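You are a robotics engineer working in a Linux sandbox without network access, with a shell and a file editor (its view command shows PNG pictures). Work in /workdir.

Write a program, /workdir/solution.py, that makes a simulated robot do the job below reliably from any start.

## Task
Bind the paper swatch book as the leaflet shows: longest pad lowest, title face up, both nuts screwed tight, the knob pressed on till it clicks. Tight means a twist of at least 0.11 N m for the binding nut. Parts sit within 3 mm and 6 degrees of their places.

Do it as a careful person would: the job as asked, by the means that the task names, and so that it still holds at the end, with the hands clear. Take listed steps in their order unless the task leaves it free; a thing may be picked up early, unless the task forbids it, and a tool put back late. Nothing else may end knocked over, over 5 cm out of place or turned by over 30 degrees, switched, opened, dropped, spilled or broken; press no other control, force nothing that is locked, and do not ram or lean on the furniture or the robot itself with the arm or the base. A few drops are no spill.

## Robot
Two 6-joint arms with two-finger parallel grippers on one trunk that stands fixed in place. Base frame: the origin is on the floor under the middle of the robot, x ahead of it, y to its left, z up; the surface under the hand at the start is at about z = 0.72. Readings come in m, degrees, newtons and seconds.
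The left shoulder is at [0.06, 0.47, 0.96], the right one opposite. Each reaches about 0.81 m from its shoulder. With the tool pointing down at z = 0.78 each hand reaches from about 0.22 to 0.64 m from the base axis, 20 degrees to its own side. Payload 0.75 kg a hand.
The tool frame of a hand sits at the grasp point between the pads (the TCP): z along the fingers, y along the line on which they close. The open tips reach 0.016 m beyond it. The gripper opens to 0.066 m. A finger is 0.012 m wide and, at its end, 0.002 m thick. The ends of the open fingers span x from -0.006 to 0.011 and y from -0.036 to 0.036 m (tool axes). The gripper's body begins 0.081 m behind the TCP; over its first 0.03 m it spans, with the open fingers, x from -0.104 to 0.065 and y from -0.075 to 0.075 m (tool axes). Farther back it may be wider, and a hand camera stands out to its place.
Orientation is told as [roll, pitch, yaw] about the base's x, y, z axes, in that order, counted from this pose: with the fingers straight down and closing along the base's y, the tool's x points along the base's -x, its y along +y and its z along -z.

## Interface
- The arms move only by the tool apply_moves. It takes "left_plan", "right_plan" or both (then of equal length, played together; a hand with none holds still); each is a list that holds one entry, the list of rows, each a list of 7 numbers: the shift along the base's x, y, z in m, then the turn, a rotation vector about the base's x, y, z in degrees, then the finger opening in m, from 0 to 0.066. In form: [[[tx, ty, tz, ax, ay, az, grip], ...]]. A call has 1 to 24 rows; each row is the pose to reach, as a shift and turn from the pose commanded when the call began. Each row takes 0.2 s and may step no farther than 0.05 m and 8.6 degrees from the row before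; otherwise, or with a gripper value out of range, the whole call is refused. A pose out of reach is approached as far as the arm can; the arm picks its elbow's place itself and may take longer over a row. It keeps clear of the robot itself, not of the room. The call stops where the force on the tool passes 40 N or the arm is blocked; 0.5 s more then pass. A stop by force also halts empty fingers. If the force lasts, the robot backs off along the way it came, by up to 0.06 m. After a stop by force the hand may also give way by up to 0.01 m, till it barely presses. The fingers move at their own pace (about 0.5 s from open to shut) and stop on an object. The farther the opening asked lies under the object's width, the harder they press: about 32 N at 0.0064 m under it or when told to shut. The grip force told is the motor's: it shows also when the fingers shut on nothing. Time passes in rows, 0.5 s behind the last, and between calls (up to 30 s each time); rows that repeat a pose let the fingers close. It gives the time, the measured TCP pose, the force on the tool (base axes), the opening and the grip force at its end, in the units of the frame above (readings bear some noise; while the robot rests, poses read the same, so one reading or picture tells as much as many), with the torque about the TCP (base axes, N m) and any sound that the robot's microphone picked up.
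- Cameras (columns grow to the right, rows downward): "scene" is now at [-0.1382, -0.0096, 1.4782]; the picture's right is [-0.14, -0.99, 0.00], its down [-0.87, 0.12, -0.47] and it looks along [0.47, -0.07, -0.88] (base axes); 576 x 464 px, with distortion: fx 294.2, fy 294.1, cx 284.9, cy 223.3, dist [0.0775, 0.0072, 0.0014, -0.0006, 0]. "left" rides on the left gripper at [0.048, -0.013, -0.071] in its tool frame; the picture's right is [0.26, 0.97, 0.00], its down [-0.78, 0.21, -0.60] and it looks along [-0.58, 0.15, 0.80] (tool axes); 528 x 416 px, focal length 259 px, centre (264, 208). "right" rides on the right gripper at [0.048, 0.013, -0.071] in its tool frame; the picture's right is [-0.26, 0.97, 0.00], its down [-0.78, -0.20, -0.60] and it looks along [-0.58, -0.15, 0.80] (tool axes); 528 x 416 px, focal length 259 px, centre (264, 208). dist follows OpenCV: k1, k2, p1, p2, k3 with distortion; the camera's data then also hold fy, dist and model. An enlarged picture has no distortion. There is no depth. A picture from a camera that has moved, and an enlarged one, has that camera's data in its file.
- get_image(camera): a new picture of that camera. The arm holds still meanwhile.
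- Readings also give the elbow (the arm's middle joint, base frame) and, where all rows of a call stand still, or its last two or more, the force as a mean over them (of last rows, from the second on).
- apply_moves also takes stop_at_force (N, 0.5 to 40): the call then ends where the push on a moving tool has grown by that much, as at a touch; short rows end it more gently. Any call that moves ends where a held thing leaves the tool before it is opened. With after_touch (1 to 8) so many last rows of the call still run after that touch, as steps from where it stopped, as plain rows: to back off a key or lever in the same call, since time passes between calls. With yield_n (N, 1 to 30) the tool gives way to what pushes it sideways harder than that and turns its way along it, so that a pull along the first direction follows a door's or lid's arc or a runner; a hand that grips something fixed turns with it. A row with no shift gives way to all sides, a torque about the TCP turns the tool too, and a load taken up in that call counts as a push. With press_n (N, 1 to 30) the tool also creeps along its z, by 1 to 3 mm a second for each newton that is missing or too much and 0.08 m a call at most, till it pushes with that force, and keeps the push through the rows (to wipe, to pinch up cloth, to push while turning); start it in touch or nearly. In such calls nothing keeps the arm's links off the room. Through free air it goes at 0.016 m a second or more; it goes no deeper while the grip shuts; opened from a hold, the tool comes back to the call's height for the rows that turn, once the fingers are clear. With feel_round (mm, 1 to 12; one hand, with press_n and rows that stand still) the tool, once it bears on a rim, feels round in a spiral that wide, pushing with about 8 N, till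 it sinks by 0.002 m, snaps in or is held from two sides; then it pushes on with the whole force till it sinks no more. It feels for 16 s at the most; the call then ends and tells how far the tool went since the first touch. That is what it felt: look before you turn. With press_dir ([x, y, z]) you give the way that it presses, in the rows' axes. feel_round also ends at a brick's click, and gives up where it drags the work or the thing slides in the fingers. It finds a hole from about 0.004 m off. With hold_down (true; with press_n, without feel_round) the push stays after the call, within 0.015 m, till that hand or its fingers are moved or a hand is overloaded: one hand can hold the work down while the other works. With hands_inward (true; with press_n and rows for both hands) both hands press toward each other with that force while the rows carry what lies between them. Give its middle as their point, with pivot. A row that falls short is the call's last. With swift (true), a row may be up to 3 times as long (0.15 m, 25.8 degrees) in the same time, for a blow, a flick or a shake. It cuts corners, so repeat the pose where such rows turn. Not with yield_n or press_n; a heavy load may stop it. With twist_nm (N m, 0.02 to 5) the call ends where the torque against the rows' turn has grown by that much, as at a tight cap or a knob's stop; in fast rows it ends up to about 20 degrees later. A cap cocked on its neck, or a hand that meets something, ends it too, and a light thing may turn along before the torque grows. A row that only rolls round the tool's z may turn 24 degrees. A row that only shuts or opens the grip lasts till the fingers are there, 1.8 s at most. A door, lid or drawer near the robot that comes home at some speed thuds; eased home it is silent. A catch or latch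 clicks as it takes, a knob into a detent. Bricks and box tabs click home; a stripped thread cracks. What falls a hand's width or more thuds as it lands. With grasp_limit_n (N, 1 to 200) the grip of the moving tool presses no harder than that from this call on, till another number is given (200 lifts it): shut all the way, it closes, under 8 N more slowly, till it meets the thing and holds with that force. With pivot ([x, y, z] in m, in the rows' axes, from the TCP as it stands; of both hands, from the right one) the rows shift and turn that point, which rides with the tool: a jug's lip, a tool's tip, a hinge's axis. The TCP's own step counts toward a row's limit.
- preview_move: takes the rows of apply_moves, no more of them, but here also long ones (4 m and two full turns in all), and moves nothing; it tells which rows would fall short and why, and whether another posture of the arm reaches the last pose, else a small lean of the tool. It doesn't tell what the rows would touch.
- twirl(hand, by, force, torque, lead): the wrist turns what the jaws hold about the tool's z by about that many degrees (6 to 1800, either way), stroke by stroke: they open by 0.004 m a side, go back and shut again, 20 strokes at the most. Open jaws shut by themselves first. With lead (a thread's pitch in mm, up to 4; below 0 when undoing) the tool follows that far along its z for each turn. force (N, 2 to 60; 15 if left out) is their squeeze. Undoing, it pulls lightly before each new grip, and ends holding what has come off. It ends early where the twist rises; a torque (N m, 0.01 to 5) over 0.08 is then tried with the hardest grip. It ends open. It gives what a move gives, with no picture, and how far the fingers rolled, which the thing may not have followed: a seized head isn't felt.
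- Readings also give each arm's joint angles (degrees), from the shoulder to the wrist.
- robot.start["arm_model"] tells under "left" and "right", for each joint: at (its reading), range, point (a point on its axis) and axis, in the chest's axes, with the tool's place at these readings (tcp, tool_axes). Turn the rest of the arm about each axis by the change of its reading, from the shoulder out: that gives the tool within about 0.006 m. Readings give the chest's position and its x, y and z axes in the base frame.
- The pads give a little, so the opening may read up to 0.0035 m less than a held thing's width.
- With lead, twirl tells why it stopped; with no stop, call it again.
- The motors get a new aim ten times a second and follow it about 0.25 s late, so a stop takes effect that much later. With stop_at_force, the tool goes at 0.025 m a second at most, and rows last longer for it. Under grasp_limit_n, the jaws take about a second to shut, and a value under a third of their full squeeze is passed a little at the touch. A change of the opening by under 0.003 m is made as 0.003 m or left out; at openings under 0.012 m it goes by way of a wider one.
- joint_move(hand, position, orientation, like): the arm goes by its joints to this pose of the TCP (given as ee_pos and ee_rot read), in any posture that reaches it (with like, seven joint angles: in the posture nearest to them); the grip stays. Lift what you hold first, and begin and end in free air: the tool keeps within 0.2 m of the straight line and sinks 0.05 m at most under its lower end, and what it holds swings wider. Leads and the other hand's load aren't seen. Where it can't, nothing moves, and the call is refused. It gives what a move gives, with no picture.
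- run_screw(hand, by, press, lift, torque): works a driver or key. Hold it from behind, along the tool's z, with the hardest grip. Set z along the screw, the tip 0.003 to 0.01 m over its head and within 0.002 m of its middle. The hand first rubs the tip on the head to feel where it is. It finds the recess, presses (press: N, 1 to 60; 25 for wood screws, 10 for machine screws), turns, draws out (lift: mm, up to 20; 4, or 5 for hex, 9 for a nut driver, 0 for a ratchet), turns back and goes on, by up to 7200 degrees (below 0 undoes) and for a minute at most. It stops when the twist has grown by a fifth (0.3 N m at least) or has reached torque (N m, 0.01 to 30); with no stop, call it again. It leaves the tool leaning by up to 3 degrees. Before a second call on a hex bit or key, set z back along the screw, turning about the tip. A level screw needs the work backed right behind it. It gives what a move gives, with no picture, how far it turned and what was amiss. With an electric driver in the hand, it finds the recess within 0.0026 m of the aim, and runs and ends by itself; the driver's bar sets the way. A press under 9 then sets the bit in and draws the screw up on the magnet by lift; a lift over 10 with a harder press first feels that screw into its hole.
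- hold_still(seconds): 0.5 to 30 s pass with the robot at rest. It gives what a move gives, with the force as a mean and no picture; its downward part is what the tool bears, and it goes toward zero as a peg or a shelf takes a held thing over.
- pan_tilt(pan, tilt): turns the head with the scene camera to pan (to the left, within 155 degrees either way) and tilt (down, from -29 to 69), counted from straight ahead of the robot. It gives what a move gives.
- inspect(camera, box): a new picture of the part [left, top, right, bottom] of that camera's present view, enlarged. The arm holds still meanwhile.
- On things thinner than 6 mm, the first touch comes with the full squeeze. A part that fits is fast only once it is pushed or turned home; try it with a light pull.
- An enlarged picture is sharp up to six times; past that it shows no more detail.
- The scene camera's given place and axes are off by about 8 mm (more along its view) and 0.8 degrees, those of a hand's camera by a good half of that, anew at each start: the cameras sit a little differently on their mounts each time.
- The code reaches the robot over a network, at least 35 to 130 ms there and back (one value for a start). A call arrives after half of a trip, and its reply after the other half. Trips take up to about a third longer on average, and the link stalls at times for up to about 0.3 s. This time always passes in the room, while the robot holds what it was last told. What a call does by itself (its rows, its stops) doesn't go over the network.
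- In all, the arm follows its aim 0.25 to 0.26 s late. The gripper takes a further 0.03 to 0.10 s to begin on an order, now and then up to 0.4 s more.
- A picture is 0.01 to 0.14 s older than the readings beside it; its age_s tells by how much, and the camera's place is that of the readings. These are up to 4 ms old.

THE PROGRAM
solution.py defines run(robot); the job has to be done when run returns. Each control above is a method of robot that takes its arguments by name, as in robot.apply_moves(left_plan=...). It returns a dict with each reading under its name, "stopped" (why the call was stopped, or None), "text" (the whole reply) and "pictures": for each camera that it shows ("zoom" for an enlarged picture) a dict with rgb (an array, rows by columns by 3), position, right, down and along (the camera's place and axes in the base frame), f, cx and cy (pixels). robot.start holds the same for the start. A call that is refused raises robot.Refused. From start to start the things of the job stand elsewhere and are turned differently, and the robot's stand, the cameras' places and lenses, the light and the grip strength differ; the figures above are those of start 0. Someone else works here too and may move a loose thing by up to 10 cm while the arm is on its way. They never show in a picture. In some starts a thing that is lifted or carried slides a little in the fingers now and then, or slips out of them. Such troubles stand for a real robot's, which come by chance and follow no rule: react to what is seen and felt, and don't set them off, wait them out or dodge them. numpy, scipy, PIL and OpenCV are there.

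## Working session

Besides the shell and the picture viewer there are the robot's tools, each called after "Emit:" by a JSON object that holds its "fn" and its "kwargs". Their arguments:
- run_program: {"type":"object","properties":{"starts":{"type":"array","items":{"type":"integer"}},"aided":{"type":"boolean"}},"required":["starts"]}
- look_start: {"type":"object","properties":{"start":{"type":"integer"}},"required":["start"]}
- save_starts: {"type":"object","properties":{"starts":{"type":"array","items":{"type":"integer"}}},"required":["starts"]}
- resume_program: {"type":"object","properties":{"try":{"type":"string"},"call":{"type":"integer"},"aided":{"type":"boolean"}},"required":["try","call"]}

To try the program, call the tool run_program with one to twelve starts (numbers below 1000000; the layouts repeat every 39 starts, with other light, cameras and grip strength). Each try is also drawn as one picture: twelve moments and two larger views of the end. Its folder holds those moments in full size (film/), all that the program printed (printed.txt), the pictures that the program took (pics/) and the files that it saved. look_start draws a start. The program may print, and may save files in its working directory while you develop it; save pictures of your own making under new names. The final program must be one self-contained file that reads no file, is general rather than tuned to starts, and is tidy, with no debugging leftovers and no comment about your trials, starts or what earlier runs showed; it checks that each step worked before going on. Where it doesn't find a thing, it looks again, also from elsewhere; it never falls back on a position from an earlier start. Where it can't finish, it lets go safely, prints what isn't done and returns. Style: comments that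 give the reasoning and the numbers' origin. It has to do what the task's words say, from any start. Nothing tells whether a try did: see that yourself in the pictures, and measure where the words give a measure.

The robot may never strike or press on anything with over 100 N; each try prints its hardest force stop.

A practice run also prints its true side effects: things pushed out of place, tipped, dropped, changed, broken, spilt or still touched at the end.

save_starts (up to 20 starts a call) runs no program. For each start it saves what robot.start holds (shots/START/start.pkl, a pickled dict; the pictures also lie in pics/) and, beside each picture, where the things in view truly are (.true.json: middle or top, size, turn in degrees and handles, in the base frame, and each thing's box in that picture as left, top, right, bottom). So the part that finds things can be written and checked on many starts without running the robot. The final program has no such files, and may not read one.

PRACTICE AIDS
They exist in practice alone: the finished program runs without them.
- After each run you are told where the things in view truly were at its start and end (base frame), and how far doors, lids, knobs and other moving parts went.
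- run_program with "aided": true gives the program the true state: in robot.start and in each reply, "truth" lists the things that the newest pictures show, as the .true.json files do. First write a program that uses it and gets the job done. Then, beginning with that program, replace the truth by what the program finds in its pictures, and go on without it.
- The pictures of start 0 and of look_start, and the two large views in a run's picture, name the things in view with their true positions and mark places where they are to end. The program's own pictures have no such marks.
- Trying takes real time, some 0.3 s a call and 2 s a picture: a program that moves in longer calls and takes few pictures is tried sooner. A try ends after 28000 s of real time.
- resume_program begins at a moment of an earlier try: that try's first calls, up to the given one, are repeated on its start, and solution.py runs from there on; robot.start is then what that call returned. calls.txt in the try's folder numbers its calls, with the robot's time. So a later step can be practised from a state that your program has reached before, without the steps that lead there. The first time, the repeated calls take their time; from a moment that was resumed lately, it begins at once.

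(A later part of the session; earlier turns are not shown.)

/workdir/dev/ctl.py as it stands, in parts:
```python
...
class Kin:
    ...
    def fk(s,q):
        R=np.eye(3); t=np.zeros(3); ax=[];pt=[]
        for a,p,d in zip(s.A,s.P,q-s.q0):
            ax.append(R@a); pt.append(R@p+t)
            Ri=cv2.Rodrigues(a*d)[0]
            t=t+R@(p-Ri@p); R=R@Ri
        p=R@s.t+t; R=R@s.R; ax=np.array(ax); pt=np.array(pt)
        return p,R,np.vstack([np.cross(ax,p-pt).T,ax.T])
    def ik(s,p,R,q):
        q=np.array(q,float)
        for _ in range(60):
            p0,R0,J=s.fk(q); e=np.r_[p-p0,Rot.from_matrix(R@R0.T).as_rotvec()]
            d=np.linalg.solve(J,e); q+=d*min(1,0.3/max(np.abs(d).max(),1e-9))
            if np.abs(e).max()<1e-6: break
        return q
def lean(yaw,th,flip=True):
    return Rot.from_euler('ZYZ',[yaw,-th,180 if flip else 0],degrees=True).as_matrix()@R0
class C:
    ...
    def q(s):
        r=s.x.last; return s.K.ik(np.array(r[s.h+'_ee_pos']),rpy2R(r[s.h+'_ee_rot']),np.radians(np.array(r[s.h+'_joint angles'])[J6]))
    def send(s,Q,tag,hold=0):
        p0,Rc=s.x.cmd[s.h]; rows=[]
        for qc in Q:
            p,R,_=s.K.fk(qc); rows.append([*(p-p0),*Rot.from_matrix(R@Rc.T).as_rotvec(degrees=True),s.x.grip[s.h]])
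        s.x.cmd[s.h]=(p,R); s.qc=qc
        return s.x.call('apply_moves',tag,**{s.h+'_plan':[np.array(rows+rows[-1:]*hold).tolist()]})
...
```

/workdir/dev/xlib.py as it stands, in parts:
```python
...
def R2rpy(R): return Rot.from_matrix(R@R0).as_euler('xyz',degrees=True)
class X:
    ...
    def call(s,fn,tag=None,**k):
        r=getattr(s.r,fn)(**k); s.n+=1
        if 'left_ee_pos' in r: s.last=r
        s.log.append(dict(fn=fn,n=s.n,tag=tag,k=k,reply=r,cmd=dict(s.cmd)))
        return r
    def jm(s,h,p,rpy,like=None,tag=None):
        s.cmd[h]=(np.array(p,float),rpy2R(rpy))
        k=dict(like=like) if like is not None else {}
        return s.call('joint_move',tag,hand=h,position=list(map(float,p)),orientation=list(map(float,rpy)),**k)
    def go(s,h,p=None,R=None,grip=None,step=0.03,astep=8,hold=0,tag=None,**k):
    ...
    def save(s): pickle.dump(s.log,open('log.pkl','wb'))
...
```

Emit:
{"fn": "run_program", "kwargs": {"starts": [1,20,10,9], "aided": true}}

```text
start 1: the program ran to its end; ended at 168 s after 176 calls; force stops 0; side effects: none; picture: runs/007_start1/film.png
truly, at the start (base frame, m): swatch pad middle [0.341, 0.147, 0.741], turned -90.0 degrees; swatch pad middle [0.337, -0.209, 0.741], turned -90.0 degrees; swatch pad middle [0.333, -0.385, 0.741], turned -90.0 degrees; swatch pad middle [0.329, 0.235, 0.741], turned -90.0 degrees; swatch pad middle [0.325, 0.059, 0.741], turned -90.0 degrees; swatch pad middle [0.321, -0.297, 0.741], turned -90.0 degrees; swatch pad middle [0.503, 0.235, 0.741], turned -90.0 degrees; swatch pad middle [0.507, 0.059, 0.741], turned -90.0 degrees; swatch pad middle [0.511, -0.297, 0.741], turned -90.0 degrees; front cover middle [0.516, -0.209, 0.74], turned -90.0 degrees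; spine strip middle [0.52, 0.147, 0.74], turned -90.0 degrees; binding nut middle [0.58, 0.118, 0.726], turned 155.0 degrees; binding nut middle [0.497, -0.08, 0.735], turned -179.0 degrees; pull knob middle [0.579, -0.269, 0.728], turned -6.0 degrees; posted back cover middle [0.39, -0.075, 0.758], turned -90.0 degrees; swatch kit board middle [0.41, -0.075, 0.729], turned -90.0 degrees
truly, at the end (base frame, m): swatch pad middle [0.341, 0.147, 0.741], turned -90.0 degrees; swatch pad middle [0.337, -0.209, 0.741], turned -90.0 degrees; swatch pad middle [0.333, -0.385, 0.741], turned -90.0 degrees; swatch pad middle [0.329, 0.235, 0.741], turned -90.0 degrees; swatch pad middle [0.325, 0.059, 0.741], turned -90.0 degrees; swatch pad middle [0.321, -0.297, 0.741], turned -90.0 degrees; swatch pad middle [0.503, 0.235, 0.741], turned -90.0 degrees; swatch pad middle [0.507, 0.059, 0.741], turned -90.0 degrees; swatch pad middle [0.511, -0.297, 0.741], turned -90.0 degrees; front cover middle [0.516, -0.209, 0.74], turned -90.0 degrees; spine strip middle [0.52, 0.147, 0.74], turned -90.0 degrees; binding nut middle [0.58, 0.118, 0.726], turned 155.0 degrees; pull knob middle [0.579, -0.269, 0.728], turned -6.0 degrees; posted back cover middle [0.39, -0.075, 0.758], turned -90.0 degrees; swatch kit board middle [0.41, -0.075, 0.729], turned -90.0 degrees
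right first [26.59 14.57 14.59 18.44]
right [ 0.1 -0.1  0.6] [16.23  6.75  3.53 15.54]
right [ 0.4 -2.1  1.4] [22.88  0.65 13.68  1.99]
right [10.4  7.6 -5.6] [ 3.55  1.65 11.19 14.67]
right [-1.3 -0.6  0. ] [2.96 1.55 2.85 0.9 ]
right [-9.3 -0.9 -5. ] [0.96 1.89 0.31 0.69]
right [-5.9 -4.4 -2.5] [1.5  1.48 0.98 0.95]
right [ 0.4  1.  -0.1] [1.7  3.37 0.72 1.01]
right [ 5.5 -2.7  1.4] [0.75 0.87 1.27 1.98]
right [ 7.2  0.8 -5.9] [2.27 1.18 1.02 2.21]
right [-0.9 -0.5  0.2] [4.01 1.33 1.09 0.51]
right [-4.  -0.8 -0.6] [1.41 2.91 1.24 1.48]
right [4.3 1.7 2.8] [0.85 0.98 0.84 0.52]
[[ 0.98  1.22 -6.27 -0.6  -0.52 -5.16]
 [ 1.41  2.79 -5.32 -0.35 -0.37 -4.96]]
left first [4.66 1.63 1.69 1.1 ]
left [-0.7 -0.1  0.8] [3.59 1.02 1.47 1.05]
left [ 6.  -5.   6.1] [1.95 1.32 1.57 2.83]
left [10.8  6.3  2.1] [1.38 0.62 0.62 0.91]
left [-0.3  1.5  2. ] [1.33 1.21 2.48 2.31]
left [7.2 5.3 1.4] [1.75 1.47 0.52 0.94]
left [-9.7 -0.   5.3] [0.96 1.73 0.29 0.74]
left [-1.3  0.4  0.4] [1.26 0.47 1.22 0.36]
left [ 2.8 -4.7 -2.6] [1.42 0.9  0.89 0.91]
left [-3.5 -9.4 13.9] [2.16 1.59 1.72 1.56]
left [-0.5  0.3 -0.3] [1.14 0.75 0.91 0.68]
left [6.3 5.3 2.5] [1.7  2.63 2.92 1.22]
left [-17.6   0.4   5.5] [1.29 1.86 1.43 0.43]
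[[-0.18 -1.79 -0.74 -0.18 -0.06  0.18]
 [ 0.29 -0.47 -0.07 -0.11 -0.16  0.28]]

start 20: the program ran to its end; ended at 190 s after 176 calls; force stops 0; side effects: none; picture: runs/007_start20/film.png
truly, at the start (base frame, m): swatch pad middle [0.391, 0.197, 0.741], turned -90.0 degrees; swatch pad middle [0.387, -0.159, 0.741], turned -90.0 degrees; swatch pad middle [0.383, -0.335, 0.741], turned -90.0 degrees; swatch pad middle [0.379, 0.285, 0.741], turned -90.0 degrees; swatch pad middle [0.375, 0.109, 0.741], turned -90.0 degrees; swatch pad middle [0.371, -0.247, 0.741], turned -90.0 degrees; swatch pad middle [0.553, 0.285, 0.741], turned -90.0 degrees; swatch pad middle [0.557, 0.109, 0.741], turned -90.0 degrees; swatch pad middle [0.561, -0.247, 0.741], turned -90.0 degrees; front cover middle [0.566, -0.159, 0.74], turned -90.0 degrees; spine strip middle [0.57, 0.197, 0.74], turned -90.0 degrees; binding nut middle [0.45, -0.079, 0.735], turned 150.0 degrees; binding nut middle [0.553, 0.039, 0.735], turned -134.0 degrees; pull knob middle [0.521, -0.076, 0.737], turned -100.0 degrees; posted back cover middle [0.44, -0.025, 0.758], turned -90.0 degrees; swatch kit board middle [0.46, -0.025, 0.729], turned -90.0 degrees
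truly, at the end (base frame, m): swatch pad middle [0.391, 0.197, 0.741], turned -90.0 degrees; swatch pad middle [0.387, -0.159, 0.741], turned -90.0 degrees; swatch pad middle [0.383, -0.335, 0.741], turned -90.0 degrees; swatch pad middle [0.379, 0.285, 0.741], turned -90.0 degrees; swatch pad middle [0.375, 0.109, 0.741], turned -90.0 degrees; swatch pad middle [0.371, -0.247, 0.741], turned -90.0 degrees; swatch pad middle [0.553, 0.285, 0.741], turned -90.0 degrees; swatch pad middle [0.557, 0.109, 0.741], turned -90.0 degrees; swatch pad middle [0.561, -0.247, 0.741], turned -90.0 degrees; front cover middle [0.566, -0.159, 0.74], turned -90.0 degrees; spine strip middle [0.57, 0.197, 0.74], turned -90.0 degrees; binding nut middle [0.45, -0.079, 0.735], turned 150.0 degrees; binding nut middle [0.553, 0.039, 0.735], turned -134.0 degrees; pull knob middle [0.521, -0.076, 0.737], turned -100.0 degrees; round stamp middle [0.51, -0.72, 0.736], turned -90.0 degrees
right first [50.35 27.91 15.99  9.1 ]
right [ 0.1 -0.1  0.6] [5.05 2.79 3.   2.22]
right [ 0.4 -2.1  1.4] [32.78 38.04  3.01 17.09]
right [10.4  7.6 -5.6] [7.74 8.14 2.76 3.01]
right [-1.3 -0.6  0. ] [22.9   5.77 13.53  4.84]
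right [-9.3 -0.9 -5. ] [10.16  3.77  4.77  3.2 ]
right [-5.9 -4.4 -2.5] [2.15 8.21 6.14 6.37]
right [ 0.4  1.  -0.1] [1.65 1.63 1.29 2.26]
right [ 5.5 -2.7  1.4] [17.07  2.29 17.37  7.76]
right [ 7.2  0.8 -5.9] [1.42 0.9  0.94 1.73]
right [-0.9 -0.5  0.2] [10.98  9.28 14.07  3.11]
right [-4.  -0.8 -0.6] [8.03 3.43 3.59 1.7 ]
right [4.3 1.7 2.8] [1.91 1.08 0.86 0.69]
[[  2.1    7.57 -20.48   1.52   5.74  -9.74]
 [  2.85   9.45 -18.27   1.68   6.37  -8.74]]
left first [14.98 10.02  6.18  5.34]
left [-0.7 -0.1  0.8] [3.39 1.89 1.38 5.11]
left [ 6.  -5.   6.1] [14.88  6.37  2.25  1.37]
left [10.8  6.3  2.1] [10.11  5.87  3.43  2.05]
left [-0.3  1.5  2. ] [0.92 1.92 0.93 1.22]
left [7.2 5.3 1.4] [3.61 2.09 1.07 0.39]
left [-9.7 -0.   5.3] [1.86 1.48 0.47 0.35]
left [-1.3  0.4  0.4] [0.8  1.32 1.29 1.17]
left [ 2.8 -4.7 -2.6] [0.41 0.67 1.03 0.63]
left [-3.5 -9.4 13.9] [2.81 2.53 2.62 1.03]
left [-0.5  0.3 -0.3] [3.22 1.8  1.04 1.17]
left [6.3 5.3 2.5] [1.83 1.55 0.98 1.36]
left [-17.6   0.4   5.5] [1.01 1.13 0.93 1.4 ]
[[ 1.3  -0.85 -1.94 -1.22 -1.69 -1.7 ]
 [ 1.93  0.37 -0.94 -1.15 -1.49 -1.35]]

start 10: the program ran to its end; ended at 180 s after 176 calls; force stops 0; side effects: none; picture: runs/007_start10/film.png
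truly, at the start (base frame, m): swatch pad middle [0.341, 0.047, 0.741], turned -90.0 degrees; swatch pad middle [0.337, -0.309, 0.741], turned -90.0 degrees; swatch pad middle [0.333, -0.485, 0.741], turned -90.0 degrees; swatch pad middle [0.329, 0.135, 0.741], turned -90.0 degrees; swatch pad middle [0.325, -0.041, 0.741], turned -90.0 degrees; swatch pad middle [0.321, -0.397, 0.741], turned -90.0 degrees; swatch pad middle [0.503, 0.135, 0.741], turned -90.0 degrees; swatch pad middle [0.507, -0.041, 0.741], turned -90.0 degrees; swatch pad middle [0.511, -0.397, 0.741], turned -90.0 degrees; front cover middle [0.516, -0.309, 0.74], turned -90.0 degrees; spine strip middle [0.52, 0.047, 0.74], turned -90.0 degrees; binding nut middle [0.614, -0.121, 0.726], turned -66.0 degrees; binding nut middle [0.591, -0.067, 0.726], turned -107.0 degrees; pull knob middle [0.513, -0.54, 0.737], turned -42.0 degrees; posted back cover middle [0.39, -0.175, 0.758], turned -90.0 degrees; swatch kit board middle [0.41, -0.175, 0.729], turned -90.0 degrees
truly, at the end (base frame, m): swatch pad middle [0.341, 0.047, 0.741], turned -90.0 degrees; swatch pad middle [0.337, -0.309, 0.741], turned -90.0 degrees; swatch pad middle [0.333, -0.485, 0.741], turned -90.0 degrees; swatch pad middle [0.329, 0.135, 0.741], turned -90.0 degrees; swatch pad middle [0.325, -0.041, 0.741], turned -90.0 degrees; swatch pad middle [0.321, -0.397, 0.741], turned -90.0 degrees; swatch pad middle [0.503, 0.135, 0.741], turned -90.0 degrees; swatch pad middle [0.507, -0.041, 0.741], turned -90.0 degrees; swatch pad middle [0.511, -0.397, 0.741], turned -90.0 degrees; front cover middle [0.516, -0.309, 0.74], turned -90.0 degrees; spine strip middle [0.52, 0.047, 0.74], turned -90.0 degrees;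 binding nut middle [0.614, -0.121, 0.726], turned -66.0 degrees; binding nut middle [0.591, -0.067, 0.726], turned -107.0 degrees; pull knob middle [0.513, -0.54, 0.737], turned -42.0 degrees; posted back cover middle [0.39, -0.175, 0.758], turned -90.0 degrees; swatch kit board middle [0.41, -0.175, 0.729], turned -90.0 degrees
right first [46.11 45.41 44.85 44.13]
right [ 0.1 -0.1  0.6] [44.51 44.09 43.85 27.24]
right [ 0.4 -2.1  1.4] [42.64  9.1  29.98 25.3 ]
right [10.4  7.6 -5.6] [40.54 17.19 20.68  3.97]
right [-1.3 -0.6  0. ] [29.17  8.5   4.41  3.79]
right [-9.3 -0.9 -5. ] [9.88 3.08 2.91 2.86]
right [-5.9 -4.4 -2.5] [12.81 11.19  4.26  6.13]
right [ 0.4  1.  -0.1] [2.47 3.25 1.22 4.27]
right [ 5.5 -2.7  1.4] [3.22 1.57 0.81 1.44]
right [ 7.2  0.8 -5.9] [2.04 2.82 1.61 2.16]
right [-0.9 -0.5  0.2] [3.2  1.02 0.98 1.59]
right [-4.  -0.8 -0.6] [1.28 2.14 1.24 1.8 ]
right [4.3 1.7 2.8] [1.72 1.71 2.03 1.36]
[[ -6.05   0.67   2.65 -20.69  -9.55   2.49]
 [ -5.54   2.02   3.37 -19.22  -9.47   3.97]]
left first [2.32 1.64 1.49 1.26]
left [-0.7 -0.1  0.8] [2.01 2.23 1.69 0.68]
left [ 6.  -5.   6.1] [2.68 1.59 1.39 0.4 ]
left [10.8  6.3  2.1] [2.11 1.22 1.12 0.8 ]
left [-0.3  1.5  2. ] [1.63 1.59 1.27 0.99]
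left [7.2 5.3 1.4] [1.4  1.33 0.53 0.94]
left [-9.7 -0.   5.3] [1.1  0.55 0.87 0.81]
left [-1.3  0.4  0.4] [0.23 0.31 0.33 0.8 ]
left [ 2.8 -4.7 -2.6] [1.93 1.25 1.19 0.75]
left [-3.5 -9.4 13.9] [1.72 0.79 0.27 1.22]
left [-0.5  0.3 -0.3] [1.49 0.95 0.11 0.36]
left [6.3 5.3 2.5] [1.66 0.47 0.56 0.97]
left [-17.6   0.4   5.5] [1.33 1.84 1.85 2.82]
[[-0.35 -2.03 -0.85 -0.04  0.   -0.4 ]
 [ 0.27 -0.52 -0.11  0.14  0.12  0.22]]

start 9: the program ran to its end; ended at 170 s after 176 calls; force stops 0; side effects: none; picture: runs/007_start9/film.png
truly, at the start (base frame, m): swatch pad middle [0.391, 0.097, 0.741], turned -90.0 degrees; swatch pad middle [0.387, -0.259, 0.741], turned -90.0 degrees; swatch pad middle [0.383, -0.435, 0.741], turned -90.0 degrees; swatch pad middle [0.379, 0.185, 0.741], turned -90.0 degrees; swatch pad middle [0.375, 0.009, 0.741], turned -90.0 degrees; swatch pad middle [0.371, -0.347, 0.741], turned -90.0 degrees; swatch pad middle [0.553, 0.185, 0.741], turned -90.0 degrees; swatch pad middle [0.557, 0.009, 0.741], turned -90.0 degrees; swatch pad middle [0.561, -0.347, 0.741], turned -90.0 degrees; front cover middle [0.566, -0.259, 0.74], turned -90.0 degrees; spine strip middle [0.57, 0.097, 0.74], turned -90.0 degrees; binding nut middle [0.569, -0.163, 0.735], turned -81.0 degrees; binding nut middle [0.564, -0.044, 0.735], turned 111.0 degrees; posted back cover middle [0.44, -0.125, 0.758], turned -90.0 degrees; swatch kit board middle [0.46, -0.125, 0.729], turned -90.0 degrees
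truly, at the end (base frame, m): swatch pad middle [0.391, 0.097, 0.741], turned -90.0 degrees; swatch pad middle [0.387, -0.259, 0.741], turned -90.0 degrees; swatch pad middle [0.383, -0.435, 0.741], turned -90.0 degrees; swatch pad middle [0.379, 0.185, 0.741], turned -90.0 degrees; swatch pad middle [0.375, 0.009, 0.741], turned -90.0 degrees; swatch pad middle [0.371, -0.347, 0.741], turned -90.0 degrees; swatch pad middle [0.553, 0.185, 0.741], turned -90.0 degrees; swatch pad middle [0.557, 0.009, 0.741], turned -90.0 degrees; swatch pad middle [0.561, -0.347, 0.741], turned -90.0 degrees; front cover middle [0.566, -0.259, 0.74], turned -90.0 degrees; spine strip middle [0.57, 0.097, 0.74], turned -90.0 degrees; binding nut middle [0.564, -0.044, 0.735], turned 111.0 degrees; pull knob middle [0.517, -0.469, 0.737], turned -144.0 degrees; posted back cover middle [0.44, -0.125, 0.758], turned -90.0 degrees; swatch kit board middle [0.46, -0.125, 0.729], turned -90.0 degrees
right first [39.62 29.72 34.6  38.22]
right [ 0.1 -0.1  0.6] [39.12 41.99 24.66 39.62]
right [ 0.4 -2.1  1.4] [26.78 38.01  6.49 12.01]
right [10.4  7.6 -5.6] [12.69  7.31  4.97  2.99]
right [-1.3 -0.6  0. ] [48.1   1.81  2.08 21.07]
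right [-9.3 -0.9 -5. ] [ 6.63  1.53 12.58  5.35]
right [-5.9 -4.4 -2.5] [5.24 1.28 2.08 0.37]
right [ 0.4  1.  -0.1] [3.   1.69 2.38 4.89]
right [ 5.5 -2.7  1.4] [1.01 1.85 0.92 1.72]
right [ 7.2  0.8 -5.9] [2.17 0.57 0.88 1.98]
right [-0.9 -0.5  0.2] [4.34 2.42 3.28 1.02]
right [-4.  -0.8 -0.6] [1.48 0.85 1.33 0.57]
right [4.3 1.7 2.8] [2.11 3.91 2.48 2.37]
[[ -2.61   3.2   -5.9   -4.41  -5.67 -10.52]
 [ -2.02   4.57  -5.34  -4.04  -5.74  -9.86]]
left first [3.06 3.24 3.54 1.82]
left [-0.7 -0.1  0.8] [1.45 0.72 1.59 1.11]
left [ 6.  -5.   6.1] [1.76 1.08 1.04 0.35]
left [10.8  6.3  2.1] [1.25 0.48 1.49 0.83]
left [-0.3  1.5  2. ] [1.81 1.13 0.66 2.75]
left [7.2 5.3 1.4] [2.82 0.84 0.8  1.74]
left [-9.7 -0.   5.3] [2.91 1.88 3.73 2.32]
left [-1.3  0.4  0.4] [2.01 1.17 1.02 1.63]
left [ 2.8 -4.7 -2.6] [1.07 1.09 1.09 0.79]
left [-3.5 -9.4 13.9] [1.08 2.85 0.72 2.77]
left [-0.5  0.3 -0.3] [1.4  1.3  0.98 0.67]
left [6.3 5.3 2.5] [2.96 2.73 2.41 2.4 ]
left [-17.6   0.4   5.5] [0.32 0.17 1.04 0.26]
[[-0.47 -1.99 -0.75 -0.24 -0.16 -0.35]
 [ 0.45 -0.38  0.24 -0.07 -0.24  0.47]]
```

```bash
cd /workdir/dev; cat > a5.py <<'E'
from xlib import *
np.set_printoptions(precision=2,suppress=True,linewidth=200,sign='+',floatmode='fixed')
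for s in(1,10,9):
    L=pickle.load(open(f'../runs/007_start{s}/log.pkl','rb')); k=0
    for e in L[1:]:
        t=e['reply']['text']
        ex=[l for l in t.split('\n') if not l.startswith(('left_','right_','time_s','chest','head','taken','left joints allow','right joints allow')) and 'times;' not in l]
        if ex and k<4: k+=1; print(s,e['n'],e['tag'],e['reply']['stopped'],ex,e['reply'].get('right_joint angles'))
L=pickle.load(open(f'../runs/007_start9/log.pkl','rb'))
E=[e for e in L if e.get('tag')=='settle' and 'left_plan' in e['k']]
for a,e in zip(E[15:],E[16:44]):
    d=np.degrees
    print(e['it'],'dqc',d(e['qc']-a['qc']),'dq',d(e['q1']-e['q0']),'lag',d(e['qc']-e['q1']),'dt %.1f'%(e['reply']['time_s']-a['reply']['time_s']))
print(e['reply']['left_joint angles'])
E
python3 a5.py
```

```text
1 20 None None ['right hand out of reach, approached as far as the arm can: row 5 (row 5: joint 6 at its end (1 is at the shoulder); short by 0.004 m and 1.0 degrees)'] [22.8, 1.6, 0.0, 116.1, -1.6, 49.2, -174.8]
1 22 None None ['right hand out of reach, approached as far as the arm can: row 5 (row 5: joint 6 at its end (1 is at the shoulder); short by 0.028 m and 5.0 degrees)'] [37.5, 9.7, 0.0, 106.3, -2.1, 46.9, -174.8]
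10 20 None None ['right hand out of reach, approached as far as the arm can: row 4 (row 4: joint 6 at its end (1 is at the shoulder); short by 0.024 m and 6.0 degrees)'] [13.2, -6.1, 0.0, 119.7, -0.2, 57.6, -174.7]
9 20 None None ['right hand out of reach, approached as far as the arm can: row 5 (row 5: joint 6 at its end (1 is at the shoulder); short by 0.016 m and 4.0 degrees)'] [16.3, 2.7, 0.0, 111.6, -0.6, 56.0, -174.7]
9 22 None None ['right hand out of reach, approached as far as the arm can: row 5 (row 5: joint 6 at its end (1 is at the shoulder); short by 0.017 m and 3.0 degrees)'] [32.4, 9.6, 0.0, 103.6, -0.4, 52.9, -174.7]
0 dqc [+2.05 -2.12 +1.81 -0.52 +0.05 +1.81] dq [+1.40 -0.47 +0.70 -0.58 +0.31 +1.89] lag [+0.35 -2.12 +0.24 -0.19 -0.34 +0.32] dt 0.9
1 dqc [+0.03 -0.09 +0.27 -0.05 -0.05 -0.00] dq [-0.04 -0.31 +0.66 +0.02 -0.33 -0.05] lag [+0.42 -1.91 -0.15 -0.26 -0.06 +0.37] dt 0.8
2 dqc [+0.05 +1.64 -0.98 -0.05 -0.04 -0.00] dq [+0.01 +0.20 -0.16 +0.09 -0.22 -0.05] lag [+0.46 -0.47 -0.97 -0.40 +0.12 +0.42] dt 0.7
3 dqc [+0.05 -1.57 +0.00 -0.05 -0.02 -0.00] dq [+0.13 -0.01 -0.37 -0.22 +0.18 +0.18] lag [+0.37 -2.04 -0.60 -0.24 -0.08 +0.24] dt 1.0
0 dqc [-1.75 +1.87 -0.49 +0.46 -0.06 -1.87] dq [-1.28 +0.15 -0.27 +0.35 -0.10 -1.58] lag [-0.09 -0.32 -0.83 -0.12 -0.03 -0.05] dt 0.9
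1 dqc [+0.72 +0.06 +0.90 +0.00 -0.04 +0.65] dq [+0.14 +0.03 +0.30 +0.06 -0.12 +0.36] lag [+0.49 -0.30 -0.23 -0.18 +0.05 +0.24] dt 0.8
2 dqc [+0.05 +0.05 -0.81 -0.19 -0.00 +0.00] dq [+0.14 +0.24 -0.32 -0.19 +0.42 +0.06] lag [+0.40 -0.48 -0.72 -0.18 -0.38 +0.18] dt 0.8
3 dqc [-0.65 -1.69 +0.75 +0.00 +0.02 -0.53] dq [+0.04 -0.23 -0.01 -0.25 +0.02 -0.13] lag [-0.29 -1.95 +0.04 +0.07 -0.38 -0.21] dt 0.7
0 dqc [+2.65 -1.37 +1.85 -0.52 +0.21 +2.87] dq [+2.20 -1.28 +1.53 -0.29 +0.36 +2.43] lag [+0.16 -2.03 +0.36 -0.16 -0.52 +0.22] dt 1.0
1 dqc [-0.68 -0.02 +0.24 +0.00 -0.05 -0.00] dq [-0.04 -0.14 +0.42 -0.01 -0.18 -0.04] lag [-0.49 -1.92 +0.18 -0.16 -0.40 +0.27] dt 0.7
2 dqc [-0.05 +1.61 +0.03 +0.00 -0.16 +0.00] dq [-0.15 +0.04 +0.74 -0.12 -0.79 +0.25] lag [-0.39 -0.36 -0.53 -0.03 +0.23 +0.01] dt 0.8
3 dqc [-0.04 +0.02 -0.97 +0.12 +0.18 -0.49] dq [+0.01 +0.06 -0.45 +0.20 +0.55 -0.34] lag [-0.43 -0.40 -1.04 -0.12 -0.15 -0.14] dt 0.7
0 dqc [-0.89 +1.27 -1.45 +0.17 -0.16 -0.91] dq [-0.95 +1.17 -1.28 +0.23 -0.23 -0.89] lag [-0.38 -0.30 -1.22 -0.18 -0.08 -0.15] dt 1.0
1 dqc [-0.00 +0.04 -0.14 +0.00 -0.04 -0.00] dq [-0.05 +0.24 -0.37 +0.14 -0.02 -0.28] lag [-0.33 -0.50 -0.99 -0.32 -0.10 +0.13] dt 0.9
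2 dqc [+0.69 -1.62 +0.89 -0.09 -0.00 +0.42] dq [+0.09 -0.08 +0.15 -0.65 -0.06 +0.95] lag [+0.27 -2.04 -0.25 +0.25 -0.04 -0.40] dt 0.9
3 dqc [+0.00 -0.04 -0.84 +0.05 -0.00 -0.41] dq [+0.01 -0.20 -0.08 +0.32 -0.08 -0.76] lag [+0.25 -1.88 -1.01 -0.02 +0.04 -0.05] dt 1.0
0 dqc [-0.69 +2.95 -1.94 +0.29 +0.47 -0.28] dq [-0.20 +1.44 -1.78 +0.34 +0.23 -0.14] lag [-0.24 -0.37 -1.17 -0.07 +0.29 -0.18] dt 1.1
1 dqc [+0.67 +0.03 -0.08 +0.00 +0.19 -0.00] dq [+0.04 +0.22 -0.47 +0.24 +0.50 -0.20] lag [+0.39 -0.56 -0.78 -0.31 -0.02 +0.01] dt 1.0
2 dqc [+0.05 -1.54 +0.88 +0.11 -0.18 -0.00] dq [+0.11 -0.03 +0.04 +0.02 -0.03 -0.09] lag [+0.33 -2.07 +0.06 -0.21 -0.17 +0.11] dt 0.9
3 dqc [+0.00 -0.05 +0.05 -0.05 -0.05 +0.03] dq [+0.04 -0.04 +0.06 -0.07 +0.09 +0.09] lag [+0.29 -2.08 +0.05 -0.19 -0.31 +0.04] dt 1.0
0 dqc [+0.93 -1.87 -1.08 +0.56 +2.44 -0.00] dq [+0.81 -1.76 -0.47 +0.66 +2.32 -0.30] lag [+0.41 -2.18 -0.56 -0.29 -0.19 +0.35] dt 1.1
1 dqc [+0.04 -0.07 +0.88 -0.03 -0.23 -0.08] dq [+0.12 -0.37 +0.29 -0.21 -0.28 +0.23] lag [+0.32 -1.88 +0.03 -0.12 -0.14 +0.04] dt 0.9
2 dqc [-0.69 +1.63 +0.04 +0.00 -0.00 -0.00] dq [-0.14 +0.20 +0.26 +0.21 -0.29 -0.24] lag [-0.22 -0.46 -0.19 -0.32 +0.16 +0.28] dt 1.2
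3 dqc [+0.66 -0.00 -0.73 -0.01 +0.11 +0.02] dq [+0.25 +0.50 -0.61 -0.12 +0.62 +0.37] lag [+0.20 -0.96 -0.31 -0.21 -0.35 -0.07] dt 0.9
0 dqc [-1.61 +0.62 +2.75 -0.89 -2.91 +0.35] dq [-1.04 +0.33 +2.35 -1.20 -3.17 +0.50] lag [-0.38 -0.67 +0.10 +0.10 -0.09 -0.23] dt 1.2
1 dqc [-0.05 -1.53 +0.10 -0.02 -0.05 -0.11] dq [-0.04 -0.02 +0.00 +0.30 +0.05 -0.35] lag [-0.39 -2.18 +0.20 -0.22 -0.19 +0.01] dt 0.9
2 dqc [-0.03 -0.05 +0.05 -0.00 -0.00 +0.02] dq [-0.12 -0.03 +0.03 +0.02 -0.04 -0.13] lag [-0.30 -2.20 +0.21 -0.24 -0.15 +0.15] dt 0.9
3 dqc [+0.63 -0.05 +0.05 -0.00 +0.01 +0.05] dq [-0.00 -0.06 +0.05 -0.07 +0.14 +0.14] lag [+0.32 -2.19 +0.22 -0.17 -0.27 +0.06] dt 1.0
[52.0, 37.4, 0.0, 88.3, -22.9, 44.1, -113.0]
```

```bash
cd /workdir/dev; cat > e4.py <<'E'
def run(robot):
    x=X(robot)
    try:
        h='right'; a=C(x,h)
        x.jm('left',[0.33,0.35,0.98],[0,0,0]); x.jm(h,[0.42,-0.2,0.9],[0,0,0]); x.go(h,R=[0,0,90])
        c=np.array([.45,-.1,.86]); x.go(h,c,lean(0,20)); q0=a.K.ik(c,lean(0,20),a.q())
        for j,(big,st) in enumerate([(2,.02),(3,.02),(2,.03),(2,.08),(2,.06),(2,.1)]):
            e=np.eye(6)[j]
            a.send([q0],'back',1)
            a.send([q0+e*np.radians(big)],('pre',j),1)
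            for i in range(24): a.send([q0+e*np.radians(big+st*(i+1))],('j',j)); x.log[-1].update(qc=a.qc,q1=a.q())
            for i in range(3): a.send([a.qc],('j',j)); x.log[-1].update(qc=a.qc,q1=a.q())
    finally: x.save()
E
cat xlib.py ctl.py e4.py > ../solution.py
cat > a6.py <<'E'
from xlib import *; import sys,glob
np.set_printoptions(precision=2,suppress=True,linewidth=250,sign='+',floatmode='fixed')
L=pickle.load(open(sorted(glob.glob('../runs/*/log.pkl'))[-1],'rb'))
for j in range(6):
    E=[e for e in L if e.get('tag')==('j',j)]; Q=np.degrees([e['q1'] for e in E]); Cq=np.degrees([e['qc'] for e in E])
    print(j,'cmd',Cq[:,j]-Cq[0,j]); print('  q  ',Q[:,j]-Q[0,j],'lag0',(Cq-Q)[0],'others sd',Q.std(0))
E
```

```text
(no output)
```

Emit:
{"fn": "run_program", "kwargs": {"starts": [9], "aided": true}}

```text
start 9: the program ran to its end; ended at 140 s after 178 calls; force stops 0; side effects: none; picture: runs/008_start9/film.png
truly, at the start (base frame, m): swatch pad middle [0.391, 0.097, 0.741], turned -90.0 degrees; swatch pad middle [0.387, -0.259, 0.741], turned -90.0 degrees; swatch pad middle [0.383, -0.435, 0.741], turned -90.0 degrees; swatch pad middle [0.379, 0.185, 0.741], turned -90.0 degrees; swatch pad middle [0.375, 0.009, 0.741], turned -90.0 degrees; swatch pad middle [0.371, -0.347, 0.741], turned -90.0 degrees; swatch pad middle [0.553, 0.185, 0.741], turned -90.0 degrees; swatch pad middle [0.557, 0.009, 0.741], turned -90.0 degrees; swatch pad middle [0.561, -0.347, 0.741], turned -90.0 degrees; front cover middle [0.566, -0.259, 0.74], turned -90.0 degrees; spine strip middle [0.57, 0.097, 0.74], turned -90.0 degrees; binding nut middle [0.569, -0.163, 0.735], turned -81.0 degrees; binding nut middle [0.564, -0.044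, 0.735], turned 111.0 degrees; posted back cover middle [0.44, -0.125, 0.758], turned -90.0 degrees; swatch kit board middle [0.46, -0.125, 0.729], turned -90.0 degrees
truly, at the end (base frame, m): swatch pad middle [0.391, 0.097, 0.741], turned -90.0 degrees; swatch pad middle [0.387, -0.259, 0.741], turned -90.0 degrees; swatch pad middle [0.383, -0.435, 0.741], turned -90.0 degrees; swatch pad middle [0.379, 0.185, 0.741], turned -90.0 degrees; swatch pad middle [0.375, 0.009, 0.741], turned -90.0 degrees; swatch pad middle [0.371, -0.347, 0.741], turned -90.0 degrees; swatch pad middle [0.553, 0.185, 0.741], turned -90.0 degrees; swatch pad middle [0.557, 0.009, 0.741], turned -90.0 degrees; swatch pad middle [0.561, -0.347, 0.741], turned -90.0 degrees; front cover middle [0.566, -0.259, 0.74], turned -90.0 degrees; spine strip middle [0.57, 0.097, 0.74], turned -90.0 degrees; binding nut middle [0.564, -0.044, 0.735], turned 111.0 degrees; posted back cover middle [0.44, -0.125, 0.758], turned -90.0 degrees; swatch kit board middle [0.46, -0.125, 0.729], turned -90.0 degrees; swatch book leaflet middle [0.773, 0.059, 0.853], turned -91.0 degrees
```

```bash
cd /workdir/dev; python3 a6.py
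```

```text
0 cmd [+0.00 +0.02 +0.04 +0.06 +0.08 +0.10 +0.12 +0.14 +0.16 +0.18 +0.20 +0.22 +0.24 +0.26 +0.28 +0.30 +0.32 +0.34 +0.36 +0.38 +0.40 +0.42 +0.44 +0.46 +0.46 +0.46 +0.46]
  q   [+0.00 +0.01 +0.01 +0.01 +0.02 +0.02 +0.02 +0.02 +0.02 +0.02 +0.02 +0.02 +0.03 +0.17 +0.18 +0.18 +0.18 +0.19 +0.20 +0.20 +0.21 +0.21 +0.24 +0.24 +0.25 +0.25 +0.26] lag0 [+0.15 -0.53 -0.85 -0.26 -0.02 +0.13] others sd [+0.10 +0.07 +0.10 +0.17 +0.07 +0.02]
1 cmd [+0.00 +0.02 +0.04 +0.06 +0.08 +0.10 +0.12 +0.14 +0.16 +0.18 +0.20 +0.22 +0.24 +0.26 +0.28 +0.30 +0.32 +0.34 +0.36 +0.38 +0.40 +0.42 +0.44 +0.46 +0.46 +0.46 +0.46]
  q   [+0.00 +0.03 +0.04 +0.06 +0.05 +0.15 +0.29 +0.29 +0.29 +0.28 +0.29 +0.32 +0.32 +0.39 +0.40 +0.41 +0.42 +0.42 +0.51 +0.51 +0.67 +0.68 +0.63 +0.64 +0.65 +0.68 +0.69] lag0 [+0.03 -0.50 -0.83 -0.06 +0.26 +0.07] others sd [+0.01 +0.22 +0.11 +0.10 +0.12 +0.06]
2 cmd [+0.00 +0.03 +0.06 +0.09 +0.12 +0.15 +0.18 +0.21 +0.24 +0.27 +0.30 +0.33 +0.36 +0.39 +0.42 +0.45 +0.48 +0.51 +0.54 +0.57 +0.60 +0.63 +0.66 +0.69 +0.69 +0.69 +0.69]
  q   [+0.00 +0.02 +0.05 +0.18 +0.27 +0.27 +0.40 +0.42 +0.42 +0.63 +0.65 +0.94 +0.96 +1.02 +1.04 +1.11 +1.14 +1.33 +1.25 +1.20 +1.26 +1.21 +1.19 +1.25 +1.19 +1.17 +1.12] lag0 [+0.07 -2.15 +0.35 +0.03 -0.15 +0.08] others sd [+0.02 +0.11 +0.45 +0.13 +0.22 +0.08]
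3 cmd [+0.00 +0.08 +0.16 +0.24 +0.32 +0.40 +0.48 +0.56 +0.64 +0.72 +0.80 +0.88 +0.96 +1.04 +1.12 +1.20 +1.28 +1.36 +1.44 +1.52 +1.60 +1.68 +1.76 +1.84 +1.84 +1.84 +1.84]
  q   [+0.00 -0.00 -0.00 -0.00 +0.42 +0.71 +0.78 +0.78 +0.78 +0.93 +0.93 +0.93 +0.92 +0.92 +0.92 +1.01 +1.13 +1.15 +1.74 +1.85 +1.82 +1.82 +1.78 +1.84 +1.84 +1.78 +1.77] lag0 [+0.05 -1.79 +0.12 +0.18 -0.03 +0.02] others sd [+0.01 +0.06 +0.18 +0.62 +0.17 +0.10]
4 cmd [+0.00 +0.06 +0.12 +0.18 +0.24 +0.30 +0.36 +0.42 +0.48 +0.54 +0.60 +0.66 +0.72 +0.78 +0.84 +0.90 +0.96 +1.02 +1.08 +1.14 +1.20 +1.26 +1.32 +1.38 +1.38 +1.38 +1.38]
  q   [+0.00 -0.14 -0.15 -0.17 +0.27 +0.28 +0.21 +0.21 +0.25 +0.24 +0.36 +0.41 +0.42 +0.77 +0.98 +0.85 +0.79 +0.78 +0.78 +0.77 +0.66 +0.65 +0.79 +0.91 +0.89 +0.87 +0.87] lag0 [+0.01 -1.63 -0.38 +0.07 +0.27 -0.21] others sd [+0.01 +0.04 +0.06 +0.12 +0.36 +0.05]
5 cmd [+0.00 +0.10 +0.20 +0.30 +0.40 +0.50 +0.60 +0.70 +0.80 +0.90 +1.00 +1.10 +1.20 +1.30 +1.40 +1.50 +1.60 +1.70 +1.80 +1.90 +2.00 +2.10 +2.20 +2.30 +2.30 +2.30 +2.30]
  q   [+0.00 +0.09 +0.07 +0.74 +0.74 +0.73 +0.81 +1.23 +1.22 +1.22 +1.22 +1.22 +1.22 +1.75 +1.98 +1.98 +2.17 +2.31 +2.60 +2.61 +2.61 +2.66 +2.66 +2.62 +2.60 +2.59 +2.58] lag0 [+0.07 -1.47 -0.56 -0.09 +0.13 +0.76] others sd [+0.01 +0.03 +0.08 +0.17 +0.16 +0.89]
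```

```bash
cd /workdir/dev; cat > e5.py <<'E'
def run(robot):
    x=X(robot); rng=np.random.default_rng(1)
    try:
        h='right'; a=C(x,h)
        x.jm('left',[0.33,0.35,0.98],[0,0,0]); x.jm(h,[0.42,-0.2,0.9],[0,0,0]); x.go(h,R=[0,0,90])
        c=np.array([.45,-.1,.87]); x.go(h,c,lean(0,20)); q0=a.K.ik(c,lean(0,20),a.q()); e6=np.radians(np.eye(6)[5])
        for mode in ['plain','hold','w.4','w1','w3','jm','slow']:
            for i in range(22):
                q=a.q(); sg=np.where(np.abs(q-q0)>np.radians(.8),np.sign(q0-q),rng.choice([-1,1],6)); qs=q+sg*np.radians(rng.uniform(.3,.9,6))
                qc=qs+np.where(sg>0,a.hi,a.lo)
                if mode=='plain': a.send([qc],mode)
                elif mode=='hold': a.send([qc],mode,6)
                elif mode=='jm':
                    p,R,_=a.K.fk(qc); x.jm(h,p,R2rpy(R),like=list(map(float,x.last[h+'_joint angles'])),tag=mode)
                elif mode=='slow':
                    qp=a.K.ik(*x.cmd[h],q); a.send([qp+(qc-qp)*(k+1)/7 for k in range(7)],mode)
                else:
                    w=float(mode[1:])*e6*-sg[5]; a.send([qc+2*w,qc,qc+2*w,qc,qc+2*w,qc,qc+2*w,qc],mode)
                x.log[-1].update(qc=qc,q1=a.q(),q0=q,sg=sg,J=a.K.fk(q)[2])
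    finally: x.save()
E
cat xlib.py ctl.py e5.py > ../solution.py
cat > a7.py <<'E'
from xlib import *; import sys,glob
np.set_printoptions(precision=2,suppress=True,linewidth=250,sign='+',floatmode='fixed')
L=pickle.load(open(sorted(glob.glob('../runs/*/log.pkl'))[-1],'rb'))
for m in dict.fromkeys(e.get('tag') for e in L):
    E=[e for e in L if e.get('tag')==m and 'sg' in e]
    if not E: continue
    lag=np.degrees([e['qc']-e['q1'] for e in E]); sg=np.array([e['sg'] for e in E])
    hi=np.array([lag[sg[:,j]>0,j].mean() for j in range(6)]); lo=np.array([lag[sg[:,j]<0,j].mean() for j in range(6)])
    r=lag-np.where(sg>0,hi,lo); P=np.radians(r)@E[0]['J'][:3].T*1000
    print(m.ljust(6),'lo',lo,'hi',hi,'sd',r.std(0),'xyz',P.std(0),'dt %.1f'%np.median(np.diff([e['reply']['time_s'] for e in E])))
E
```

```text
(no output)
```

Emit:
{"fn": "run_program", "kwargs": {"starts": [9], "aided": true}}

```text
start 9: the program ran to its end; ended at 270 s after 158 calls; force stops 0; side effects: none; picture: runs/009_start9/film.png
truly, at the start (base frame, m): swatch pad middle [0.391, 0.097, 0.741], turned -90.0 degrees; swatch pad middle [0.387, -0.259, 0.741], turned -90.0 degrees; swatch pad middle [0.383, -0.435, 0.741], turned -90.0 degrees; swatch pad middle [0.379, 0.185, 0.741], turned -90.0 degrees; swatch pad middle [0.375, 0.009, 0.741], turned -90.0 degrees; swatch pad middle [0.371, -0.347, 0.741], turned -90.0 degrees; swatch pad middle [0.553, 0.185, 0.741], turned -90.0 degrees; swatch pad middle [0.557, 0.009, 0.741], turned -90.0 degrees; swatch pad middle [0.561, -0.347, 0.741], turned -90.0 degrees; front cover middle [0.566, -0.259, 0.74], turned -90.0 degrees; spine strip middle [0.57, 0.097, 0.74], turned -90.0 degrees; binding nut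 middle [0.569, -0.163, 0.735], turned -81.0 degrees; binding nut middle [0.564, -0.044, 0.735], turned 111.0 degrees; posted back cover middle [0.44, -0.125, 0.758], turned -90.0 degrees; swatch kit board middle [0.46, -0.125, 0.729], turned -90.0 degrees
truly, at the end (base frame, m): swatch pad middle [0.391, 0.097, 0.741], turned -90.0 degrees; swatch pad middle [0.387, -0.259, 0.741], turned -90.0 degrees; swatch pad middle [0.383, -0.435, 0.741], turned -90.0 degrees; swatch pad middle [0.379, 0.185, 0.741], turned -90.0 degrees; swatch pad middle [0.375, 0.009, 0.741], turned -90.0 degrees; swatch pad middle [0.371, -0.347, 0.741], turned -90.0 degrees; swatch pad middle [0.553, 0.185, 0.741], turned -90.0 degrees; swatch pad middle [0.557, 0.009, 0.741], turned -90.0 degrees; swatch pad middle [0.561, -0.347, 0.741], turned -90.0 degrees; front cover middle [0.566, -0.259, 0.74], turned -90.0 degrees; spine strip middle [0.57, 0.097, 0.74], turned -90.0 degrees; binding nut middle [0.564, -0.044, 0.735], turned 111.0 degrees; posted back cover middle [0.44, -0.125, 0.758], turned -90.0 degrees; swatch kit board middle [0.46, -0.125, 0.729], turned -90.0 degrees; swatch book leaflet middle [0.773, 0.059, 0.853], turned -91.0 degrees
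```

```bash
cd /workdir/dev; python3 a7.py
```

```text
plain  lo [-0.14 -2.03 -0.94 -0.31 -0.10 -0.25] hi [+0.38 -0.46 -0.22 +0.04 +0.13 +0.46] sd [+0.12 +0.14 +0.25 +0.13 +0.21 +0.17] xyz [+1.04 +0.66 +1.03] dt 0.7
hold   lo [-0.25 -1.87 -1.08 -0.25 -0.16 -0.37] hi [+0.23 -0.39 -0.24 +0.05 +0.07 +0.35] sd [+0.12 +0.18 +0.31 +0.15 +0.26 +0.25] xyz [+0.84 +1.01 +1.00] dt 1.9
w.4    lo [-0.18 -1.77 -0.84 -0.12 -0.10 -0.31] hi [+0.16 -0.53 -0.44 -0.11 +0.01 +0.38] sd [+0.10 +0.10 +0.17 +0.11 +0.13 +0.14] xyz [+0.73 +0.84 +0.91] dt 2.1
w1     lo [-0.28 -1.68 -0.86 +0.01 -0.07 -0.57] hi [+0.09 -0.56 -0.53 -0.01 -0.01 +0.41] sd [+0.06 +0.10 +0.14 +0.10 +0.16 +0.18] xyz [+0.65 +0.61 +0.81] dt 2.1
w3     lo [-0.27 -1.73 -0.88 -0.02 +0.00 -0.62] hi [+0.09 -0.50 -0.57 +0.03 -0.04 +0.42] sd [+0.07 +0.10 +0.14 +0.10 +0.16 +0.18] xyz [+0.56 +0.82 +0.58] dt 2.2
jm     lo [-0.21 -2.02 -1.07 -0.28 -0.12 -0.36] hi [+0.26 -0.39 -0.15 +0.06 +0.15 +0.37] sd [+0.06 +0.09 +0.17 +0.14 +0.19 +0.19] xyz [+0.33 +0.37 +0.52] dt 0.8
slow   lo [-0.26 -1.96 -0.84 -0.25 -0.13 -0.30] hi [+0.33 -0.48 -0.30 -0.06 +0.06 +0.37] sd [+0.09 +0.14 +0.22 +0.16 +0.23 +0.12] xyz [+0.74 +0.71 +1.12] dt 2.0
```

```bash
cd /workdir/dev; cat > e5.py <<'E'
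def run(robot):
    x=X(robot); rng=np.random.default_rng(1)
    try:
        h='right'; a=C(x,h)
        x.jm('left',[0.33,0.35,0.98],[0,0,0]); x.jm(h,[0.42,-0.2,0.9],[0,0,0]); x.go(h,R=[0,0,90])
        c=np.array([.45,-.1,.87]); x.go(h,c,lean(0,20)); q0=a.K.ik(c,lean(0,20),a.q()); e6=np.radians(np.eye(6)[5])
        for mode,lo,hi in [('like',.3,.9),('likeS',.1,.3),('likeL',1.5,3),('none',.3,.9),('likeH',.3,.9)]:
            for i in range(26):
                q=a.q(); sg=np.where(np.abs(q-q0)>np.radians(.8),np.sign(q0-q),rng.choice([-1,1],6)); qs=q+sg*np.radians(rng.uniform(lo,hi,6))
                qc=qs+np.where(sg>0,a.hi,a.lo)
                p,R,_=a.K.fk(qc); x.jm(h,p,R2rpy(R),like=None if mode=='none' else np.insert(np.degrees(qc),2,0).tolist(),tag=None if mode=='likeH' else mode)
                if mode=='likeH': x.call('hold_still',mode,seconds=1)
                x.log[-1].update(qc=qc,q1=a.q(),q0=q,sg=sg,J=a.K.fk(q)[2])
        print(x.log[-2]['reply']['text'][-300:])
    finally: x.save()
E
cat xlib.py ctl.py e5.py > ../solution.py
```

```text
(no output)
```

Emit:
{"fn": "run_program", "kwargs": {"starts": [9], "aided": true}}

```text
start 9: the program ran to its end; ended at 150 s after 160 calls; force stops 0; side effects: none; picture: runs/010_start9/film.png
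truly, at the start (base frame, m): swatch pad middle [0.391, 0.097, 0.741], turned -90.0 degrees; swatch pad middle [0.387, -0.259, 0.741], turned -90.0 degrees; swatch pad middle [0.383, -0.435, 0.741], turned -90.0 degrees; swatch pad middle [0.379, 0.185, 0.741], turned -90.0 degrees; swatch pad middle [0.375, 0.009, 0.741], turned -90.0 degrees; swatch pad middle [0.371, -0.347, 0.741], turned -90.0 degrees; swatch pad middle [0.553, 0.185, 0.741], turned -90.0 degrees; swatch pad middle [0.557, 0.009, 0.741], turned -90.0 degrees; swatch pad middle [0.561, -0.347, 0.741], turned -90.0 degrees; front cover middle [0.566, -0.259, 0.74], turned -90.0 degrees; spine strip middle [0.57, 0.097, 0.74], turned -90.0 degrees; binding nut middle [0.569, -0.163, 0.735], turned -81.0 degrees; binding nut middle [0.564, -0.044, 0.735], turned 111.0 degrees; posted back cover middle [0.44, -0.125, 0.758], turned -90.0 degrees; swatch kit board middle [0.46, -0.125, 0.729], turned -90.0 degrees
truly, at the end (base frame, m): swatch pad middle [0.391, 0.097, 0.741], turned -90.0 degrees; swatch pad middle [0.387, -0.259, 0.741], turned -90.0 degrees; swatch pad middle [0.383, -0.435, 0.741], turned -90.0 degrees; swatch pad middle [0.379, 0.185, 0.741], turned -90.0 degrees; swatch pad middle [0.375, 0.009, 0.741], turned -90.0 degrees; swatch pad middle [0.371, -0.347, 0.741], turned -90.0 degrees; swatch pad middle [0.553, 0.185, 0.741], turned -90.0 degrees; swatch pad middle [0.557, 0.009, 0.741], turned -90.0 degrees; swatch pad middle [0.561, -0.347, 0.741], turned -90.0 degrees; front cover middle [0.566, -0.259, 0.74], turned -90.0 degrees; spine strip middle [0.57, 0.097, 0.74], turned -90.0 degrees; binding nut middle [0.564, -0.044, 0.735], turned 111.0 degrees; posted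 back cover middle [0.44, -0.125, 0.758], turned -90.0 degrees; swatch kit board middle [0.46, -0.125, 0.729], turned -90.0 degrees; swatch book leaflet middle [0.773, 0.059, 0.853], turned -91.0 degrees
.7, -4.4]
right_ft_torque: [-0.05, 0.09, 0.0]
right_grip_width: 0.0661
right_finger_force: 0.0
right_joint angles: [49.4, 33.1, 0.0, 78.9, -17.6, 54.3, -121.2]
right_elbow: [0.1991, -0.3081, 1.179]
chest position: [0.0002, 0.0001, 0.96]
chest axes: [[1.0, 0.0, 0.0], [0.0, 1.0, 0.0], [0.0, 0.0, 1.0]]
```

```bash
cd /workdir/dev; python3 a7.py
```

```text
like   lo [-0.25 -2.04 -0.97 -0.26 -0.16 -0.39] hi [+0.23 -0.42 -0.13 +0.11 +0.06 +0.35] sd [+0.07 +0.09 +0.18 +0.14 +0.20 +0.18] xyz [+0.41 +0.43 +0.57] dt 0.8
likeS  lo [-0.25 -1.99 -0.94 -0.25 -0.09 -0.29] hi [+0.28 -0.50 -0.17 +0.03 -0.00 +0.34] sd [+0.08 +0.09 +0.16 +0.12 +0.22 +0.21] xyz [+0.50 +0.39 +0.37] dt 0.8
likeL  lo [-0.05 -1.97 -1.05 -0.32 -0.21 -0.41] hi [+0.05 -0.42 -0.09 +0.17 +0.21 +0.30] sd [+0.06 +0.10 +0.17 +0.13 +0.16 +0.17] xyz [+0.33 +0.53 +0.40] dt 0.8
none   lo [-0.25 -2.03 -0.89 -0.18 -0.25 -0.28] hi [+0.23 -0.45 -0.10 +0.00 +0.04 +0.25] sd [+0.07 +0.08 +0.15 +0.13 +0.20 +0.17] xyz [+0.38 +0.49 +0.41] dt 0.8
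likeH  lo [-0.17 -2.00 -0.90 -0.28 -0.13 -0.30] hi [+0.21 -0.48 -0.13 +0.04 +0.04 +0.37] sd [+0.07 +0.09 +0.19 +0.16 +0.19 +0.22] xyz [+0.50 +0.46 +0.73] dt 2.3
```

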